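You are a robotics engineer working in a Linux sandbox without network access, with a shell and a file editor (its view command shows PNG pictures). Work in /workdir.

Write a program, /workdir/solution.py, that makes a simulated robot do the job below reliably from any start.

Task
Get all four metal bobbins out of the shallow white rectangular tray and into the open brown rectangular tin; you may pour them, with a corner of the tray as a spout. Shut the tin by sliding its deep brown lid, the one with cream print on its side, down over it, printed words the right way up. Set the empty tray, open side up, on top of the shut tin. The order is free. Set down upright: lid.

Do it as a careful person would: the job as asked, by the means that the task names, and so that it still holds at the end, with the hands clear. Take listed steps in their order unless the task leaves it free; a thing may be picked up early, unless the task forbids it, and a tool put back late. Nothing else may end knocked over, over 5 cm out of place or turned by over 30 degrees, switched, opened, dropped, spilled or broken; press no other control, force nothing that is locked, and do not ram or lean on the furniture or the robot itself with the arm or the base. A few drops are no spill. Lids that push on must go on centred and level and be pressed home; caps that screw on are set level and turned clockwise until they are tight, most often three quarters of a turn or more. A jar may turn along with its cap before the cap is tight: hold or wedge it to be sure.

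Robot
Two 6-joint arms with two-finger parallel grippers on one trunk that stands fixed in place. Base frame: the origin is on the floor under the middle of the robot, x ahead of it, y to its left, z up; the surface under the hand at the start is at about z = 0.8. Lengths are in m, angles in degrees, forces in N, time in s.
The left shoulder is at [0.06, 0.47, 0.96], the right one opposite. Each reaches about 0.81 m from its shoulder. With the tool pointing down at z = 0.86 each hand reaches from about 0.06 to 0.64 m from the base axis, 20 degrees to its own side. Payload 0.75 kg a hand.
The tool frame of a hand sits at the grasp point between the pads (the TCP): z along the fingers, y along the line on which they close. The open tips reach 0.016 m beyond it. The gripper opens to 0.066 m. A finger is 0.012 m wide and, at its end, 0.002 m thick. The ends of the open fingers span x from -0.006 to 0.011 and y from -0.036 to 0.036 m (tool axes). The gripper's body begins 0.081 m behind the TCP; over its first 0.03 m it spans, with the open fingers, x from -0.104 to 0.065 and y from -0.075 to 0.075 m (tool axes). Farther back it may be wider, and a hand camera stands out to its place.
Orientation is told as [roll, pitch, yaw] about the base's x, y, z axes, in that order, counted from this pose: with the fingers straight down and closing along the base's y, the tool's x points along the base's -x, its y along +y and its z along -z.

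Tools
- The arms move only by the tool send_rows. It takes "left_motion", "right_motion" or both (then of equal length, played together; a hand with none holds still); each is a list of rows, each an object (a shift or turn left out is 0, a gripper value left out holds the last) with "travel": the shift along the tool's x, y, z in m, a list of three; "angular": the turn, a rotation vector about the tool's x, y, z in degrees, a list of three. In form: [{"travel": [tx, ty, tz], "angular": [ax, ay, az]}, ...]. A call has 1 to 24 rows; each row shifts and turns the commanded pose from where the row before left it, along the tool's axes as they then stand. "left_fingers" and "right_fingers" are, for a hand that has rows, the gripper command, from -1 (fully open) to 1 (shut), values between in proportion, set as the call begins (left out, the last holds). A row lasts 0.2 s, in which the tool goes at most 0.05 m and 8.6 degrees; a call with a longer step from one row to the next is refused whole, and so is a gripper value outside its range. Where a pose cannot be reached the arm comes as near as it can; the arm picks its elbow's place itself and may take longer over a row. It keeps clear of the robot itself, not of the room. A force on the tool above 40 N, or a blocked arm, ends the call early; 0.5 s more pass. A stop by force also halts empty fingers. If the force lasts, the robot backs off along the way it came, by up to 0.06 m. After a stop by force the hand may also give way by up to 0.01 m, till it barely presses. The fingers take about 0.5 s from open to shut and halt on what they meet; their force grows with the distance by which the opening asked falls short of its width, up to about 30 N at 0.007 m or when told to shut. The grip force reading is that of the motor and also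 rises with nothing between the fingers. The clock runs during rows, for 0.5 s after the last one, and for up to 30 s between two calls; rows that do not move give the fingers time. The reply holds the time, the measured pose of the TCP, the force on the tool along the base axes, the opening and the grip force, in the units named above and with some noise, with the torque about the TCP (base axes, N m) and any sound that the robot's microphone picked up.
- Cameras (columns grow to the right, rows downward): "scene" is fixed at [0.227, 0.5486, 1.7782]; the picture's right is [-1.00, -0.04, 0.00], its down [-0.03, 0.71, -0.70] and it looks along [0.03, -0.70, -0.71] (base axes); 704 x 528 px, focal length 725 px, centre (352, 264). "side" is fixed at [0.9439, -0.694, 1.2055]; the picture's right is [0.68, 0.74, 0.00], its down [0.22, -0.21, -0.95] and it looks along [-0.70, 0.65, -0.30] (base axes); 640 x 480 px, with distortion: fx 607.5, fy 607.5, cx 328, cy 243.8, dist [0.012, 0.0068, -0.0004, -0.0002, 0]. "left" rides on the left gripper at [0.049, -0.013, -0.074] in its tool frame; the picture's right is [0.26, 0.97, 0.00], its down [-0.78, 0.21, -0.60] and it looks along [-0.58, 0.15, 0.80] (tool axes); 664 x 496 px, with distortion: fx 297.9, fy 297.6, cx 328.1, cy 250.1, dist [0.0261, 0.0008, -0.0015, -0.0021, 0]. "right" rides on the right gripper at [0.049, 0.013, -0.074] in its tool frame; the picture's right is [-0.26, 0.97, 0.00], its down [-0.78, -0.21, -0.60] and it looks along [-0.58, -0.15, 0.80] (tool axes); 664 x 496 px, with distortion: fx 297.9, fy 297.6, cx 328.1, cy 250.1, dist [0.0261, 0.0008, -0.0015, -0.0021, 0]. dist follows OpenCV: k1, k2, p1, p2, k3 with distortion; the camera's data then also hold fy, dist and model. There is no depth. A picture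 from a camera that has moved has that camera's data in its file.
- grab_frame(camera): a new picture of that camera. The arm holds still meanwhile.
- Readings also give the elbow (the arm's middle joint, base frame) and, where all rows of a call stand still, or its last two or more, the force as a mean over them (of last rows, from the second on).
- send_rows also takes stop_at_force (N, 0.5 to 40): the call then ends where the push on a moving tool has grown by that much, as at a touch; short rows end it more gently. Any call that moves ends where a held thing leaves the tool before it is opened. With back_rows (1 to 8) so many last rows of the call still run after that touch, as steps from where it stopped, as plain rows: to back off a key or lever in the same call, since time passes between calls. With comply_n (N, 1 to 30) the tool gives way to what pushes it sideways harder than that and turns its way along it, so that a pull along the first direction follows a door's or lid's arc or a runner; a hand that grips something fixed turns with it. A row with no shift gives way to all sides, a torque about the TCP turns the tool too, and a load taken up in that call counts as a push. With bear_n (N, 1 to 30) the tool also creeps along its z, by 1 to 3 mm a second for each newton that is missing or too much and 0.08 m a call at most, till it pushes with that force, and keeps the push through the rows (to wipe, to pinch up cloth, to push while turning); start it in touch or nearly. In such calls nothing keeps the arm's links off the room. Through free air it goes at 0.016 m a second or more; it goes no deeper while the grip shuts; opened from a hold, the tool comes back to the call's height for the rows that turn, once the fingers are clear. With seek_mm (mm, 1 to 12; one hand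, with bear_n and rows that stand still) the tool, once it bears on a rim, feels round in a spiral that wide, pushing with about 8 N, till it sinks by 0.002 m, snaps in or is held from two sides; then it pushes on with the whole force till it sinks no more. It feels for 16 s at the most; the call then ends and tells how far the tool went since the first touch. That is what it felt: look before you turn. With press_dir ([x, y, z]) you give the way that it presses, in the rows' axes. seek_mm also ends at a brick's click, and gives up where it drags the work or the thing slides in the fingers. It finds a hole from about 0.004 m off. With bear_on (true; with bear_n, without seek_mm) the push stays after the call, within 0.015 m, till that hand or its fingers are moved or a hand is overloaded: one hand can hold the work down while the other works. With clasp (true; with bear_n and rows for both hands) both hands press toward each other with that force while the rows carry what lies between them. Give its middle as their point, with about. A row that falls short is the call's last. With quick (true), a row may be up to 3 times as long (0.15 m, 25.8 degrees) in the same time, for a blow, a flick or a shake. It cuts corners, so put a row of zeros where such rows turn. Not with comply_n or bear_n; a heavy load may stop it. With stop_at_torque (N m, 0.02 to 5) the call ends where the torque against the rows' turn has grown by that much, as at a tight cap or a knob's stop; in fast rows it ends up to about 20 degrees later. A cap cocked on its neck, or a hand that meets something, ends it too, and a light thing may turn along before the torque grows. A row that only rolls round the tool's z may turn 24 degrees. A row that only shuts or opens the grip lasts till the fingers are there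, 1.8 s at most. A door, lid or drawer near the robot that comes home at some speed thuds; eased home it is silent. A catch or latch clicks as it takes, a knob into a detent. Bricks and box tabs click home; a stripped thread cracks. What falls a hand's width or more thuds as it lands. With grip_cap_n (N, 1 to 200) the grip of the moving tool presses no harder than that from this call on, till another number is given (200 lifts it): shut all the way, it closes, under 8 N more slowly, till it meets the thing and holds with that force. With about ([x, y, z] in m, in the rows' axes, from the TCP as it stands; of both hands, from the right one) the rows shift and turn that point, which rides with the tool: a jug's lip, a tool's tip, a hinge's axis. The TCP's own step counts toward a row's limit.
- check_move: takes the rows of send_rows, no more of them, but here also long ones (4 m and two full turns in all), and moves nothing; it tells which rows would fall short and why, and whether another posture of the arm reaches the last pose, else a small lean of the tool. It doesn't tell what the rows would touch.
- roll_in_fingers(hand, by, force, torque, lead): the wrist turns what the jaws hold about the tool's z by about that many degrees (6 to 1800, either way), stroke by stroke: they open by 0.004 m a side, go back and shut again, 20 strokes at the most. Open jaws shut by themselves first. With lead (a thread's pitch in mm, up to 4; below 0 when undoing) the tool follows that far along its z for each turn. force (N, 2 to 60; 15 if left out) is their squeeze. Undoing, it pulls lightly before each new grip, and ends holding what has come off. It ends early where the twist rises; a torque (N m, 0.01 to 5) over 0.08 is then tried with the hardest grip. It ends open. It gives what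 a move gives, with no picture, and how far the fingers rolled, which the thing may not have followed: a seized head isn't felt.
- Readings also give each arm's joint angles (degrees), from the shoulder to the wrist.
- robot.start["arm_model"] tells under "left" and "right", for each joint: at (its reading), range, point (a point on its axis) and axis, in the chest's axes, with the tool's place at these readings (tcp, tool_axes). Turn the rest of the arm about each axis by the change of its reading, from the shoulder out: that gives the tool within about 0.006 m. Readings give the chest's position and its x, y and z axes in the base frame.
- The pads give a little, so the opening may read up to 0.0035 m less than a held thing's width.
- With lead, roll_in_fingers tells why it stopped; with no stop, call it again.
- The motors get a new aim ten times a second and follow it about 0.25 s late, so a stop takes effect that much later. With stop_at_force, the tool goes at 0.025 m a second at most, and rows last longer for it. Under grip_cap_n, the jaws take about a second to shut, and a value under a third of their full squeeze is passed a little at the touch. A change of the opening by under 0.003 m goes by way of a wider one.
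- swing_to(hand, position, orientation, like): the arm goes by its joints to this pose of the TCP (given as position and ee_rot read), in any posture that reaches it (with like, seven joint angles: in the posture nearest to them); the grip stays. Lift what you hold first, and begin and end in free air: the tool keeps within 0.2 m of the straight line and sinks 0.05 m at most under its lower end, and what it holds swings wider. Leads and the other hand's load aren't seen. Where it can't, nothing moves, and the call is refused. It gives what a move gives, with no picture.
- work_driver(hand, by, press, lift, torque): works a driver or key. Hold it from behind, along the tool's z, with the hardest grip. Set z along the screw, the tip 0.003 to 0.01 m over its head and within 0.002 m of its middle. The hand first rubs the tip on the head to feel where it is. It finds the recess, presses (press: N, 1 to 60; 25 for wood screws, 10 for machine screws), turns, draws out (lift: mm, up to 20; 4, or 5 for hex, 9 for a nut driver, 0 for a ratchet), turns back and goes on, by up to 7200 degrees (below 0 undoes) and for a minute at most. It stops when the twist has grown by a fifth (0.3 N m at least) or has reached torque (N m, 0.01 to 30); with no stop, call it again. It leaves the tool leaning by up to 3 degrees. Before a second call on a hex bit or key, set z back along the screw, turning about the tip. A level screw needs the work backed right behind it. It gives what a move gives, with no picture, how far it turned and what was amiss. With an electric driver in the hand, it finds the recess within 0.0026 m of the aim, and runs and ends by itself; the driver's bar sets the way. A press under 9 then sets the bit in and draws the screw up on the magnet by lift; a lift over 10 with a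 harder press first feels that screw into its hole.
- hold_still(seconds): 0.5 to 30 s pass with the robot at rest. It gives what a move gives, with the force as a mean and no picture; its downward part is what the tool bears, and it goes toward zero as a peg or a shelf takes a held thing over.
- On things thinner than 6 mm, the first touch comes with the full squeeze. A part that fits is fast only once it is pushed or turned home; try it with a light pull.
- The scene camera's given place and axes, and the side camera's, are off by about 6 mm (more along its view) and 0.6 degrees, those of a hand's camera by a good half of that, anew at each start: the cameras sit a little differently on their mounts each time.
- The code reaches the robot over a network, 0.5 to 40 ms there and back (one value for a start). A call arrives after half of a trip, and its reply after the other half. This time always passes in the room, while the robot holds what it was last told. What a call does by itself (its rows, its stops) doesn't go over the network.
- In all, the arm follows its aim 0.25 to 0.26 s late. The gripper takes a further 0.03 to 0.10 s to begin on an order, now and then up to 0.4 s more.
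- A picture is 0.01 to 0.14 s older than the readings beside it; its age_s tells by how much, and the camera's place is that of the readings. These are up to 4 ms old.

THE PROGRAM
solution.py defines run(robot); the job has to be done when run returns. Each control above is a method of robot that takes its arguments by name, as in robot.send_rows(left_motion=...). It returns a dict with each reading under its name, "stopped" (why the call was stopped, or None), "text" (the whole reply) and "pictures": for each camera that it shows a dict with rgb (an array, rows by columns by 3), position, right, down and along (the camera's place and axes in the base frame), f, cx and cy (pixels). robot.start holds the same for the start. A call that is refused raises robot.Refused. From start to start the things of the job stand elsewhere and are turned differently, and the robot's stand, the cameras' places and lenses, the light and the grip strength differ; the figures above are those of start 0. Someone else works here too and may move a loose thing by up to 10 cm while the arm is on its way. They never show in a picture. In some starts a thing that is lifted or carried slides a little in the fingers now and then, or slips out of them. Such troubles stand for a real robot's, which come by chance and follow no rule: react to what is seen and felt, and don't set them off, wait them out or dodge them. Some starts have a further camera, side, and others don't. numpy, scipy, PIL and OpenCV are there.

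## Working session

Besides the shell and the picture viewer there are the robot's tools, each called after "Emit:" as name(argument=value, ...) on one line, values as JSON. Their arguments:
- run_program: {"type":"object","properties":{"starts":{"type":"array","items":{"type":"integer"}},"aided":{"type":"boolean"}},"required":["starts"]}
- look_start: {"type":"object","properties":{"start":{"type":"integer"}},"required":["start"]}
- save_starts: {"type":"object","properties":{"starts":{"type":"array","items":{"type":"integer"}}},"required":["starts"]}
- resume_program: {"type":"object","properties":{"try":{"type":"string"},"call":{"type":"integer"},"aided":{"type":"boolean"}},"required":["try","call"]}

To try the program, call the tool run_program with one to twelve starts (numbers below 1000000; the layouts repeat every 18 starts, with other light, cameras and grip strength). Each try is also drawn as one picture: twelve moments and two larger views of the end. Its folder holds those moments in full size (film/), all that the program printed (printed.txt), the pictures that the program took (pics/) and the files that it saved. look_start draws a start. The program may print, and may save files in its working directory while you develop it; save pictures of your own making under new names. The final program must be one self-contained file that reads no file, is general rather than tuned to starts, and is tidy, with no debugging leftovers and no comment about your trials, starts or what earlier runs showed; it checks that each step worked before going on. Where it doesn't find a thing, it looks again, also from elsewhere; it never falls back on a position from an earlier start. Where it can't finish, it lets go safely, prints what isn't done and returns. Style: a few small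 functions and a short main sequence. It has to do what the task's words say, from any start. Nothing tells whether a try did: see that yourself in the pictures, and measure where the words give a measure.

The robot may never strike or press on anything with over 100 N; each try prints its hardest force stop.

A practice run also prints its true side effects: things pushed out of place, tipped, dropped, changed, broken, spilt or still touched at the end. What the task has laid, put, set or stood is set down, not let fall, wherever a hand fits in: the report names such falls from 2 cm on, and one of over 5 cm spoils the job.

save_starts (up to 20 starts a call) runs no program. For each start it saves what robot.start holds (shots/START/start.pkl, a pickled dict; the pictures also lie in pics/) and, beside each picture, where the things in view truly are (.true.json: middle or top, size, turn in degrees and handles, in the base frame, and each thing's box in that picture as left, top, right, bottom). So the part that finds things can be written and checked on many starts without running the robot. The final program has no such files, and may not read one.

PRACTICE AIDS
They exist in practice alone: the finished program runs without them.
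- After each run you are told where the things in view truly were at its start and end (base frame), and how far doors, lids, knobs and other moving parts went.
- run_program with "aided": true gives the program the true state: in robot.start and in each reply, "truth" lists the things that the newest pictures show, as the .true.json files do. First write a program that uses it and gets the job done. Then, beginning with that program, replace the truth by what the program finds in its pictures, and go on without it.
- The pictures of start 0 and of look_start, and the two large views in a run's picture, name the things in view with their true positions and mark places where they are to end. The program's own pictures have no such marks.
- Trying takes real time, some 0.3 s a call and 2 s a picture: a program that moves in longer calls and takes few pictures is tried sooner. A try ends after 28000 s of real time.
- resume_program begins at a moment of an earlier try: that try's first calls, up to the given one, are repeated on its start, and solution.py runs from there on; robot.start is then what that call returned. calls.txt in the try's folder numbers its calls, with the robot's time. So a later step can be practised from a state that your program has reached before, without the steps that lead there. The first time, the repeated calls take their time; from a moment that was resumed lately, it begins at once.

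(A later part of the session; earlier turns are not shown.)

```bash
cd /workdir && ls -la . dev src runs && cat dev/vis.py dev/v2.py
```

```text
.:
total 40
drwxr-xr-x  8 agent agent 4096 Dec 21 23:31 .
drwxr-xr-x 22 root  root  4096 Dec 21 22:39 ..
drwxr-xr-x  2 agent agent 4096 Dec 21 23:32 dev
drwxr-xr-x  2 agent agent 4096 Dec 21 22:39 pics
drwxr-xr-x  5 agent agent 4096 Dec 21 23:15 runs
drwxr-xr-x 20 agent agent 4096 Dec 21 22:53 shots
-rw-r--r--  1 agent agent 5273 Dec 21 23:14 solution.py
drwxr-xr-x  2 agent agent 4096 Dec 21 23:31 src
drwxr-xr-x  3 agent agent 4096 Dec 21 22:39 start0

dev:
total 76
drwxr-xr-x 2 agent agent 4096 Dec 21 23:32 .
drwxr-xr-x 8 agent agent 4096 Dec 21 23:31 ..
-rw-r--r-- 1 agent agent  664 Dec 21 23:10 a1.py
-rw-r--r-- 1 agent agent 1378 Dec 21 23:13 a2.py
-rw-r--r-- 1 agent agent  702 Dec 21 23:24 a3.py
-rw-r--r-- 1 agent agent 2356 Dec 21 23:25 a4.py
-rw-r--r-- 1 agent agent  698 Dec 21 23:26 a5.py
-rw-r--r-- 1 agent agent 4008 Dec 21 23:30 a6.py
-rw-r--r-- 1 agent agent 2933 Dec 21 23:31 a7.py
-rw-r--r-- 1 agent agent 2742 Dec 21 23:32 a8.py
-rw-r--r-- 1 agent agent 2352 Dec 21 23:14 e2.py
-rw-r--r-- 1 agent agent 1569 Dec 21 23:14 explib.py
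-rw-r--r-- 1 agent agent 1352 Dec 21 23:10 kin.py
-rw-r--r-- 1 agent agent  827 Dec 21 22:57 ls.py
-rw-r--r-- 1 agent agent  706 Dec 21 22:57 mont.py
-rw-r--r-- 1 agent agent 4343 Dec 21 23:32 v2.py
-rw-r--r-- 1 agent agent 5472 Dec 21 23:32 vis.py

runs:
total 20
drwxr-xr-x 5 agent agent 4096 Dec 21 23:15 .
drwxr-xr-x 8 agent agent 4096 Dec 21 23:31 ..
drwxr-xr-x 4 agent agent 4096 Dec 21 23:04 002_start1
drwxr-xr-x 4 agent agent 4096 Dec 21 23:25 003_start12
drwxr-xr-x 4 agent agent 4096 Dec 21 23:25 003_start4

src:
total 12
drwxr-xr-x 2 agent agent 4096 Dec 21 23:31 .
drwxr-xr-x 8 agent agent 4096 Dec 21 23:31 ..
-rw-r--r-- 1 agent agent 1444 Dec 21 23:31 a_geom.py
import numpy as np, cv2
from scipy.spatial.transform import Rotation as Rot
TABLE=0.8
def pose(p=(0,0,0),rot=(0,0,0)):
    T=np.eye(4);T[:3,:3]=Rot.from_rotvec(rot,degrees=True).as_matrix();T[:3,3]=p;return T
def inv(T):
    R=T[:3,:3].T;U=np.eye(4);U[:3,:3]=R;U[:3,3]=-R@T[:3,3];return U
def apply(T,P): return np.asarray(P)@T[:3,:3].T+T[:3,3]
def twist(T): return np.r_[T[:3,3],Rot.from_matrix(T[:3,:3]).as_rotvec(degrees=True)]
def ring(l,w,r,z,n=4):
    a=np.linspace(0,np.pi/2,n);out=[]
    for k,(sx,sy) in enumerate([(1,1),(-1,1),(-1,-1),(1,-1)]):
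        out.append(np.c_[sx*(l/2-r)+r*np.cos(a+k*np.pi/2),sy*(w/2-r)+r*np.sin(a+k*np.pi/2),np.full(n,z)])
    return np.vstack(out)
class Shape:
    def __init__(s,name,size,rings,tint,mouth=None):
        s.name=name;s.size=np.array(size);s.pts=np.vstack(rings);s.tint=np.array(tint,np.float32);s.mouth=mouth
BROWN=(2,-2.6,.2);WHITE=(-1,0,1.3)
def mk(tr=.005,lr=.001,yr=.007):
    TIN=Shape('tin',(.118,.05,.075),[ring(.118,.05,tr,0),ring(.118,.05,tr,.075)],BROWN,ring(.112,.044,.003,.075))
    LID=Shape('lid',(.126,.058,.074),[ring(.126,.058,lr,0,2),ring(.126,.058,lr,.071,2),ring(.125,.057,.005,.074)],BROWN)
    TRAY=Shape('tray',(.11,.075,.012),[ring(.11,.075,yr,0),ring(.11,.075,yr,.0115)],WHITE,ring(.104,.069,.005,.0115))
    return TIN,LID,TRAY
TIN,LID,TRAY=mk()
class View:
    def __init__(s,pic):
        s.f=np.array([pic['f'],pic.get('fy',pic['f'])]);s.c=np.array([pic['cx'],pic['cy']])-.5
        rgb=np.asarray(pic['rgb'])
        s.blind=np.zeros(rgb.shape[:2],np.uint8)
        if 'dist' in pic:
            K=np.array([[s.f[0],0,s.c[0]],[0,s.f[1],s.c[1]],[0,0,1]])
            m=cv2.initUndistortRectifyMap(K,np.array(pic['dist']),None,K,rgb.shape[1::-1],cv2.CV_32FC1)
            rgb=cv2.remap(rgb,*m,cv2.INTER_CUBIC,borderMode=cv2.BORDER_REPLICATE)
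            s.blind=cv2.remap(s.blind,*m,cv2.INTER_NEAREST,borderValue=1)
        s.rgb=rgb.astype(np.float32);s.log=np.log(s.rgb+12)
        s.T=np.eye(4);s.T[:3,:3]=Rot.from_matrix(np.array([pic['right'],pic['down'],pic['along']]).T).as_matrix();s.T[:3,3]=pic['position']
    def px(s,C): return C[...,:2]/np.maximum(C[...,2:],1e-3)*s.f+s.c
    def project(s,P): return s.px(apply(inv(s.T),P))
def sample(img,uv,border=0):
    sh=uv.shape[:-1];m=uv.reshape(sh[0],-1,2).astype(np.float32)
    return cv2.remap(img,m,None,cv2.INTER_LINEAR,borderValue=border).reshape(sh+img.shape[2:])
def along(view,M,loop,step=5):
    """points on the closed 3D loop, outward image normals"""
    uv=view.px(apply(M,loop));d=np.roll(uv,-1,0)-uv;L=np.linalg.norm(d,axis=1)+1e-9
    sgn=np.sign(np.sum(uv[:,0]*d[:,1]-uv[:,1]*d[:,0]))
    cum=np.r_[0,np.cumsum(L)];t=np.arange(step/2,cum[-1],max(step,cum[-1]/400));k=np.searchsorted(cum,t)-1
    a=((t-cum[k])/L[k])[:,None];z=apply(M,loop)[:,2];z0=z[k][:,None];z1=np.roll(z,-1)[k][:,None]
    a=a*z0/(a*z0+(1-a)*z1)
    return loop[k]*(1-a)+np.roll(loop,-1,0)[k]*a, sgn*np.c_[d[k,1],-d[k,0]]/L[k][:,None]
def outline(view,shape,M,step=5):
    h=cv2.convexHull(view.px(apply(M,shape.pts)).astype(np.float32),returnPoints=False)[:,0]
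    return along(view,M,shape.pts[h],step)
def edges(view,uv,n,reach,tint):
    t=np.arange(-reach-2,reach+2.01,.5);tan=np.c_[-n[:,1],n[:,0]]
    G=uv[:,None,None]+t[None,:,None,None]*n[:,None,None]+np.array([-1.5,0,1.5])[None,None,:,None]*tan[:,None,None]
    rgb=sample(view.rgb,G).mean(2);blind=sample(view.blind,G,1).max(2)>0
    F=np.log(rgb+12)@tint
    pol=F[:,:-8]-F[:,8:]
    g=np.linalg.norm(rgb[:,5:-3]-rgb[:,3:-5],axis=2)
    t=t[4:-4];lev=np.linalg.norm(rgb[:,4:-4],axis=2)+40
    peak=np.zeros_like(g,bool);peak[:,1:-1]=(g[:,1:-1]>=g[:,:-2])&(g[:,1:-1]>g[:,2:])
    q=np.sqrt(np.clip(pol/.4,0,1)*np.clip(g/lev/.12,0,1.5))*peak*~(blind[:,:-8]|blind[:,8:]|blind[:,4:-4])
    k=np.clip(np.argmax(q*np.sqrt(g)*np.exp(-.5*(t/reach)**2),1),1,len(t)-2);i=np.arange(len(uv))
    a,b,c=g[i,k-1],g[i,k],g[i,k+1]
    off=t[k]+.25*np.clip((a-c)/np.minimum(a-2*b+c,-1e-6),-1,1)
    w=np.where(q[i,k]>.3,np.minimum(q[i,k],1),0)
    return off,w,~blind[:,len(t)//2+4]
def fit(view,shape,T,sig=(.02,.02,.02,6,6,6),reaches=(20,14,10,7,5,4,3,3,2.5,2.5),dbg=None):
    T0=T.copy();sig=np.array(sig)
    for reach in reaches:
        M=inv(view.T)@T
        P,n=outline(view,shape,M);uv=view.px(apply(M,P))
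        off,w,seen=edges(view,uv,n,reach,shape.tint)
        J=np.stack([np.sum((view.px(apply(M@pose(e[:3],e[3:]),P))-uv)*n,1)/e.sum() for e in np.diag([1e-4]*3+[.05]*3)],1)
        x=np.zeros(6);e0=twist(inv(T0)@T);s=max(reach/4,.6)
        for k in range(6):
            r=off-J@x;W=w/(1+(r/(s*(3 if k<2 else 1)))**2)**2/(2*s)**2
            H=J.T@(W[:,None]*J)+np.diag(sig**-2.)
            x=np.linalg.solve(H,J.T@(W*off)-e0/sig**2)
        T=T@pose(x[:3],x[3:])
    good=(w>0)&(abs(r)<1)
    if dbg is not None: dbg.update(uv=uv,n=n,off=off,w=w,good=good,r=r,P=P,J=J,W=W)
    return T,good.sum()/max(seen.sum(),1),np.sqrt(np.diag(np.linalg.inv(H))),np.sqrt(np.mean(r[good]**2))
def draw(view,dbgs,sc=2):
    im=cv2.resize(view.rgb.astype(np.uint8),None,fx=sc,fy=sc,interpolation=cv2.INTER_CUBIC)
    m=cv2.resize(view.blind,None,fx=sc,fy=sc,interpolation=cv2.INTER_NEAREST)>0
    im[m]=(im[m]*.7+np.array([0,0,70])).astype(np.uint8)
    for d in dbgs:
        for u,g,w in zip(d['uv'],d['good'],d['w']):
            cv2.circle(im,tuple(np.round(((u+.5)*sc-.5)*16).astype(int).tolist()),20,(0,255,0) if g else (255,0,0) if w>0 else (255,0,255),-1,cv2.LINE_AA,4)
    return im
import sys;sys.path.insert(0,'/workdir/src')
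from a_geom import *
from vis import View,sample,edges,draw
BROWN=np.array((2,-2.6,.2),np.float32);WHITE=np.array((-1,0,1.3),np.float32);DARK=np.array([-.35,-.35,-.1],np.float32)
class Box:
    def __init__(s,name,size,radius,tint,foot_radius=None,top=None):
        s.name,s.size,s.radius,s.tint=name,np.array(size),radius,tint
        s.foot_radius=foot_radius or radius; s.top=top or size[2]
        l,w,h=size;P=[];D=[];N=[];K=[]
        for nx,ny in((1,0),(0,1),(-1,0),(0,-1)):
            half=abs(ny)*l/2+abs(nx)*w/2;t=np.linspace(-half+radius+.001,half-radius-.001,int(half/.002))[:,None]
            d=np.array([-ny,nx,0.]);c=np.array([nx*l/2,ny*w/2,0])
            for z,sg,k in((s.top,-1,0),(0,1,1)):
                P.append(c+t*d+[0,0,z]);D.append(np.tile(d*sg,(len(t),1)));N.append(np.tile([nx,ny,0],(len(t),1)));K.append(np.full(len(t),k))
        s.P,s.D,s.N,s.K=np.vstack(P),np.vstack(D),np.vstack(N),np.concatenate(K)
        s.pts=np.vstack([ring(l,w,radius,0),ring(l,w,radius,h)])
    def contour(s,eye):
        v=eye-s.P;c=np.sum(v*s.N,1)/np.linalg.norm(v,axis=1)
        top=(s.K==0)&(c<(GR0 if s.size[2]>.03 else .02));foot=(s.K==1)&(c>(GR1 if s.size[2]>.03 else .02))
        P=[s.P[top],s.P[foot]];D=[-s.D[top],s.D[foot]]
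        l,w,h=s.size;r=s.foot_radius
        if h>.03:
          for sx,sy in itertools.product((1,-1),repeat=2):
            c=np.array([sx*(l/2-r),sy*(w/2-r),h/2]);v=eye-c;u=v/np.linalg.norm(v);a,b=sx*u[0],sy*u[1]
            if a*b<0 and max(a,b)>GR1:
                n=np.array([-v[1],v[0],0])/np.hypot(*v[:2]);sg=np.sign(n[0]*sx+n[1]*sy)
                z=np.linspace(.004,h-.006,16)[:,None]
                P.append(c*[1,1,0]+sg*r*n+z*[0,0,1]);D.append(np.tile([0,0,sg],(16,1)))
        return np.vstack(P),np.vstack(D)
GR0,GR1=.33,.36
TIN=Box('tin',(.118,.05,.075),.005,BROWN,top=.0745);LID=Box('lid',(.126,.058,.074),.005,BROWN,.0005,top=.073);TRAY=Box('tray',(.11,.075,.012),.007,WHITE,top=.0115)
def normals(view,M,P,D):
    uv=view.px(apply(M,P));d=view.px(apply(M,P+D*1e-4))-uv;d/=np.linalg.norm(d,axis=1)[:,None]+1e-12
    return uv,np.c_[-d[:,1],d[:,0]]
FING=np.array([[15.6,17.6,-20],[8.3,1.7,16.4],[6,.1,15.2],[-1.2,0,15.1],[-21.3,5.6,-40]])*1e-3
class Fingers:
    tint=DARK
    def __init__(s,w):
        P=[];D=[]
        for sg in(-1,1):
            Q=(FING+[0,w/2,0])*[1,sg,1]
            for a,b,n in((0,1,14),(2,3,6),(3,4,14)):
                P.append(Q[a]+(Q[b]-Q[a])*np.linspace(.12,.88,n)[:,None]);D.append(np.tile((Q[b]-Q[a])*sg/np.linalg.norm(Q[b]-Q[a]),(n,1)))
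        s.P,s.D=np.vstack(P),np.vstack(D)
    def contour(s,eye): return s.P,s.D
def jac(view,M,P,n):
    C=apply(M,P);g=np.c_[n*view.f,-np.sum(n*view.f*C[:,:2],1)/C[:,2]]/C[:,2:]@M[:3,:3]
    return np.c_[g,np.radians(np.cross(P,g))]
def grad(view,tint,s):
    F=cv2.GaussianBlur(view.log@tint,(0,0),s);return np.dstack([cv2.Sobel(F,-1,1,0),cv2.Sobel(F,-1,0,1)])*(s*2.5/8)
def mountfit(view,M0,w):
    F=Fingers(w);G=grad(view,DARK,2.5);W=inv(M0);uv,n=normals(view,W,F.P,F.D)
    g=np.stack(np.meshgrid(np.arange(-.009,.0091,.0006),np.arange(-.009,.0091,.0006),np.arange(-.015,.0151,.0015)),-1).reshape(-1,1,3)
    U=view.px(apply(W,F.P)-g);sc=np.clip(-np.sum(sample(G,U)*n,2),0,.4).mean(1)
    M=M0@pose(g[np.argmax(sc),0]);sig=np.array([.005]*3+[.25]*3)
    for reach in(4,3,2.5,2.5):
        W=inv(M);uv,n=normals(view,W,F.P,F.D);off,wt,_=edges(view,uv,n,reach,DARK)
        J=-jac(view,np.eye(4),apply(W,F.P),n);e0=twist(inv(M0)@M);x=np.zeros(6)
        for k in range(5):
            r=off-J@x;Wt=wt/(1+(r/(.6*(3 if k<2 else 1)))**2)**2/.6**2
            x=np.linalg.solve(J.T@(Wt[:,None]*J)+np.diag(sig**-2),J.T@(Wt*off)-e0/sig**2)
        M=M@pose(x[:3],x[3:])
    return M,((wt>0)&(abs(r)<.7)).mean()
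def maskfingers(view,M,w):
    for sg in(-1,1):
        for Q in([[.0095,.003,.0175],[.007,-.001,.0165],[-.002,-.001,.0165],[-.002,.003,.0165],[.0165,.019,-.02],[.019,.001,-.02],[-.032,.007,-.066],[-.03,.03,-.05],[.017,.03,-.04],[.02,.005,-.06]],
                 [[x,y,z] for x,z in((.018,-.026),(.024,-.034),(.028,-.043),(.03,-.055),(0,-.05)) for y in(.003,.022)]):
            C=apply(inv(M),(np.array(Q)+[0,w/2,0])*[1,sg,1]);C[:,2]=np.maximum(C[:,2],.005)
            cv2.fillConvexPoly(view.blind,cv2.convexHull(view.px(C).astype(np.int32)),1)
```

```bash
cd /workdir && cat dev/kin.py dev/explib.py dev/e2.py src/a_geom.py dev/a8.py dev/ls.py dev/mont.py
```

```text
import numpy as np
from scipy.spatial.transform import Rotation as Rot
R0=np.diag([-1.,1,-1])
J6=[0,1,3,4,5,6]
def T_(R=np.eye(3),p=(0,0,0)):
    T=np.eye(4);T[:3,:3]=R;T[:3,3]=p;return T
class Kin:
    def __init__(s,start,h):
        m=start['arm_model'][h]
        C=np.array(start['chest axes']).T;c=np.array(start['chest position'])
        s.at=np.radians(np.array(m['at'])[J6]);s.pt=np.array(m['point'])[J6]@C.T+c
        s.ax=np.array(m['axis'])[J6]@C.T;s.ax/=np.linalg.norm(s.ax,axis=1)[:,None]
        s.T0=T_(Rot.from_matrix(C@np.array(m['tool_axes']).T).as_matrix(),C@m['tcp']+c)
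    def fk(s,q,jac=False):
        T=np.eye(4);A=[];P=[]
        for a,p,d in zip(s.ax,s.pt,q-s.at):
            A.append(T[:3,:3]@a);P.append(T[:3,:3]@p+T[:3,3])
            R=Rot.from_rotvec(a*d).as_matrix();T=T@T_(R,p-R@p)
        T=T@s.T0
        if jac:
            A=np.array(A);return T,np.vstack([np.cross(A,T[:3,3]-np.array(P)).T,A.T])
        return T
    def ik(s,T,q):
        q=q.copy()
        for i in range(30):
            F,J=s.fk(q,True)
            e=np.r_[T[:3,3]-F[:3,3],Rot.from_matrix(T[:3,:3]@F[:3,:3].T).as_rotvec()]
            q+=np.clip(np.linalg.solve(J,e),-.3,.3)
            if np.abs(e).max()<1e-7:break
        return q
def rd(r,h): return T_(Rot.from_euler('xyz',r[h+'_ee_rot'],degrees=True).as_matrix()@R0,r[h+'_position'])
import pickle,time
class Arm:
    def __init__(s,robot,h,log):
        s.robot=robot;s.h=h;s.K=Kin(robot.start,h);s.log=log;s.take(robot.start);s.cmd=s.T.copy()
    def take(s,r):
        s.r=r;s.T=rd(r,s.h);s.q=s.K.ik(s.T,np.radians(np.array(r[s.h+'_joint angles'])[J6]))
    def path(s,Ts,step=.03,ang=7,**kw):
        rows=[]
        for T in Ts:
            p0,Ra=s.cmd[:3,3],s.cmd[:3,:3];p=T[:3,3]
            rv=Rot.from_matrix(Ra.T@T[:3,:3]).as_rotvec()
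            n=int(max(1,np.ceil(np.linalg.norm(p-p0)/step),np.ceil(np.degrees(np.linalg.norm(rv))/ang)))
            Rc=Ra
            for i in range(n):
                rows.append({'travel':(Rc.T@(p-p0)/n).tolist(),'angular':np.degrees(rv/n).tolist()})
                Rc=Rc@Rot.from_rotvec(rv/n).as_matrix()
            s.cmd=T.copy()
        if 'fing' in kw: kw[s.h+'_fingers']=kw.pop('fing')
        for i in range(0,len(rows),24):
            s.take(s.robot.send_rows(**{s.h+'_motion':rows[i:i+24]},**kw))
            if s.r['stopped']: print('STOP',s.r['stopped'],s.r['text'][:300])
        s.log.append(('go',s.h,s.cmd.copy(),{k:v for k,v in s.r.items()}))
        return s.r
    def snap(s,c=None,tag=''):
        r=s.robot.grab_frame(camera=c or s.h);s.log.append(('snap',c or s.h,r,tag,s.r));return r
def P(p,rpy): return T_(Rot.from_euler('xyz',rpy,degrees=True).as_matrix()@R0,p)
def down(p,yaw,tx=0,ty=0): return T_(Rot.from_euler('z',yaw,degrees=True).as_matrix()@R0@Rot.from_euler('xy',[tx,ty],degrees=True).as_matrix(),p)
def truth(r,name): return [t for t in r['truth'] if t['name']==name]
def run(robot):
    np.set_printoptions(precision=2,suppress=True,linewidth=200)
    log=[];L=Arm(robot,'left',log);R=Arm(robot,'right',log)
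    rng=np.random.default_rng(0)
    tr={t['name']:t for t in robot.start['truth']}
    tin=np.array(tr['accessory tin']['centre']);lid=np.array(tr['accessory tin lid']['centre'])
    for f in (-1,-.5,0,.4,1,-1):
        L.path([down((.33,.33,.95),0,0,20)],fing=f);L.path([L.cmd]*2);L.snap(tag='finger')
    L.path([down((.3,.4,1.1),0)])
    mid=(tin+lid)/2
    # calibration views
    for k in range(22):
        yaw=rng.uniform(-60,170) if k>3 else 30
        tx,ty=rng.uniform(-10,10),rng.uniform(-10,25)
        for _ in range(200):
            T=down((0,0,0),yaw,tx,ty);z=rng.uniform(.97,1.08)
            d=T[:3,:3]@np.array([-.3,-.1,.95]);cam=mid-d*(z+.07-mid[2])/-d[2]
            T[:3,3]=cam-T[:3,:3]@[.049,.013,-.074]
            w=T[:3,3]-.2*T[:3,2]-[.06,-.47,.96]
            if .3<np.linalg.norm(w)<.57: break
            yaw=rng.uniform(-60,170);tx,ty=rng.uniform(-10,10),rng.uniform(-10,25)
        R.path([T,T]);R.path([T]);R.snap(tag='cal')
        if k%4==0:
            U=T.copy();U[:3,3]+=rng.normal(size=3)*.012
            R.path([U,U]);R.path([U]);R.snap(tag='cal')
    base=down((.37,-.04,.97),50)
    R.path([base])
    for f in (-.5,0,.4,1,-1):
        R.path([base]*3,fing=f);R.snap(tag='finger')
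    def err(T): return np.r_[(R.T[:3,3]-T[:3,3])*1000,Rot.from_matrix(R.T[:3,:3]@T[:3,:3].T).as_rotvec(degrees=True)]
    D=np.radians([.2,1.4,1.2,.4,.6,.4])
    for scheme in 'ABD':
        for k in range(5):
            T=base.copy();T[:3,3]+=rng.normal(size=3)*.006
            qt=R.K.ik(T,R.q)
            if scheme=='A':
                qc=qt.copy()
                for it in range(5):
                    R.path([R.K.fk(qc)]*2);print(scheme,k,it,err(T),np.degrees(qc-R.q));qc+=qt-R.q
            else:
                qc=qt.copy()
                for it in range(3):
                    if scheme=='B': seq=[R.K.fk(qc+D*a*(-1)**i) for i,a in enumerate(np.linspace(1.8,.3,8)) for _ in range(2)]
                    else: seq=[R.K.fk(qc+D*a*(-1)**i) for i,a in enumerate(np.linspace(2.5,.3,12))]
                    R.path(seq+[R.K.fk(qc)],step=.049,ang=8.5);print(scheme,k,it,err(T),np.degrees(qc-R.q),R.r['time']);qc+=qt-R.q
    pickle.dump((robot.start,log),open('log.pkl','wb'))
import itertools
from types import SimpleNamespace

import cv2
import numpy as np
from scipy.spatial.transform import Rotation as Rot

TABLE = 0.8


# ---------------------------------------------------------------- poses

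def pose(p=(0, 0, 0), turn=(0, 0, 0)):
    """4x4 pose from a place and a rotation vector in degrees."""
    T = np.eye(4)
    T[:3, :3] = cv2.Rodrigues(np.radians(np.array(turn, float)))[0]
    T[:3, 3] = p
    return T


def inv(T):
    U = np.eye(4)
    U[:3, :3] = T[:3, :3].T
    U[:3, 3] = -T[:3, :3].T @ T[:3, 3]
    return U


def apply(T, points):
    return np.asarray(points) @ T[:3, :3].T + T[:3, 3]


def twist(T):
    """Place and rotation vector (degrees) of a pose, as six numbers."""
    return np.r_[T[:3, 3], Rot.from_matrix(T[:3, :3]).as_rotvec(degrees=True)]


def shifted(T, by):
    return pose(by) @ T


def heading(T):
    return np.degrees(np.arctan2(T[1, 0], T[0, 0]))


def wrap(angle, period=360):
    return (angle + period / 2) % period - period / 2


def ring(length, width, radius, z, n=4):
    """Corner points of a rounded rectangle, counterclockwise."""
    out = []
    for k, (sx, sy) in enumerate([(1, 1), (-1, 1), (-1, -1), (1, -1)]):
        a = np.linspace(0, np.pi / 2, n) + k * np.pi / 2
        out.append(np.c_[sx * (length / 2 - radius) + radius * np.cos(a),
                         sy * (width / 2 - radius) + radius * np.sin(a), np.full(n, z)])
    return np.vstack(out)
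import pickle,sys;sys.path.insert(0,'dev')
from a7 import *
def run(run,dm,sag):
    s,L=pickle.load(open(run+'/log.pkl','rb'));K=Kin(s,'right');V=[];keys=[]
    dm=np.array(dm)*[1e-3,1e-3,1e-3,1,1,1]
    for e in L:
        if e[0]=='snap' and e[3]=='cal':
            v=View(e[2]['pictures']['right']);H=rd(e[4],'right');M=inv(H)@v.T@pose(dm[:3],dm[3:]);maskfingers(v,M,e[4]['right_width'])
            q=K.ik(H,np.radians(np.array(e[4]['right_joint angles'])[J6]));F,J=K.fk(q,True)
            o=[(t['name'],*t['centre'][:2],t['yaw']) for t in e[2]['truth'] if t['name'] in SH]
            for k in o:
                if k not in keys: keys.append(k)
            Jw=np.cross(J[3:].T,F[:3,2]*-.13)+J[:3].T
            V.append((v,H,M,q,J,o,-Jw[:,2]))
    N=12+3*len(keys)
    def hand(x,d):
        v,H,M,q,J,o,lev=d;t=J@np.radians(x[:6]+x[6:12]*lev/.3)
        T=H.copy();T[:3,3]+=t[:3];T[:3,:3]=Rot.from_rotvec(t[3:]).as_matrix()@T[:3,:3];return T
    def obj(x,k): y=x[12+3*keys.index(k):];return pose((k[1]+y[0],k[2]+y[1],.8),(0,0,k[3]+y[2]))
    sig=np.r_[[2]*6,[sag]*6,[.0004,.0004,.4]*len(keys)];x=np.zeros(N)
    for reach in(30,24,18,14,10,8,6,5,4,4,4):
        Js=[];O=[];Ws=[]
        for d in V:
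            v=d[0];Jv=[];Ov=[];Wv=[]
            for k in d[5]:
                S=SH[k[0]];f=lambda x:inv(hand(x,d)@d[2])@obj(x,k);M=f(x)
                if apply(M,S.pts)[:,2].min()<.03: continue
                P,Dn=S.contour(inv(M)[:3,3]);uv,n=normals(v,M,P,Dn);off,w,seen=edges(v,uv,n,reach,S.tint)
                C=np.stack([twist(inv(M)@f(x+e))/e.sum() for e in np.diag(sig*1e-3)],1)
                Js.append(jac(v,M,P,n)@C);O.append(off);Ws.append(w)
        J=np.vstack(Js);off=np.concatenate(O);w=np.concatenate(Ws);dx=x*0;sc=max(reach/4,.6)
        for k in range(6):
            r=off-J@dx;W=w/(1+(r/(sc*(3 if k<2 else 1)))**2)**2/(3*sc)**2
            dx=np.linalg.solve(J.T@(W[:,None]*J)+np.diag(sig**-2.),J.T@(W*off)-x/sig**2)
        x=x+dx
    print(run,'offs',x[:6],'sag',x[6:12],'obj',x[12:].reshape(-1,3)*[1e3,1e3,1],'median px',np.median(abs(r[w>0])))
    if sag>.1:
      ims=[]
      for d in V:
        H=hand(x,d);dbg={};Ht,n,rms,sd=fitcam(d[0],[(SH[k[0]],obj(x,k)) for k in d[5]],H,d[2],(8,6,4,3,2.5),dbg,np.array([.002]*3+[.5]*3))
        print(n,round(rms,2),np.degrees(d[3]).round(),(Ht[:3,3]-H[:3,3])*1e3,Rot.from_matrix(Ht[:3,:3]@H[:3,:3].T).as_rotvec(degrees=True),'dq',np.degrees(K.ik(Ht,d[3])-K.ik(H,d[3])))
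        ims.append(draw(d[0],[dbg],1))
      Image.fromarray(np.vstack([np.hstack(ims[i:i+3]) for i in range(0,6,3)])).save('/tmp/a.png')
for sag in(.001,1.5):
    run('runs/003_start4',[0.12,2.28,0.32,-0.13,-0.13,-0.35],sag);run('runs/003_start12',[2.78,-3.08,-6.22,0.12,-0.1,-0.26],sag)
import json,pickle,glob,sys
import numpy as np
for i in range(18):
    s=pickle.load(open(f'shots/{i}/start.pkl','rb'))
    print('---',i,list(s['pictures']), 'R',s['right_position'],'L',s['left_position'],'chest',s['chest position'], 'scene',s['pictures']['scene']['position'],s['pictures']['scene']['f'], 'rf',s['pictures']['right']['f'])
    T={}
    for f in glob.glob(f'shots/{i}/pics/*.true.json'):
        for t in json.load(open(f))['things']:
            T[(t['name'],tuple(t['centre']))]=t
    for k in sorted(T):
        t=T[k]
        if 'size' in t and ('bobbin' in t['name'] or 'access' in t['name']): print('   ',t['name'],t['centre'],t['size'],t['yaw'],t['tilt'],t['foot_top_z'])
    print('    others',[(T[k]['name'],T[k]['centre']) for k in T if 'size' in T[k] and not('bobbin' in k[0] or 'access' in k[0])])
import sys
from PIL import Image, ImageDraw
def mont(files,out,cols=3,scale=1.0,crop=None,labels=None):
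    ims=[Image.open(f).convert('RGB') for f in files]
    if crop: ims=[i.crop(crop) for i in ims]
    ims=[i.resize((int(i.width*scale),int(i.height*scale)),Image.LANCZOS) for i in ims]
    w=max(i.width for i in ims);h=max(i.height for i in ims)
    rows=(len(ims)+cols-1)//cols
    M=Image.new('RGB',(w*cols,h*rows))
    for k,i in enumerate(ims):
        ImageDraw.Draw(i).text((3,3),labels[k] if labels else files[k][-28:],fill=(255,255,0))
        M.paste(i,((k%cols)*w,(k//cols)*h))
    M.save(out)
if __name__=='__main__':
    mont(sys.argv[4:],sys.argv[1],int(sys.argv[2]),float(sys.argv[3]))
```

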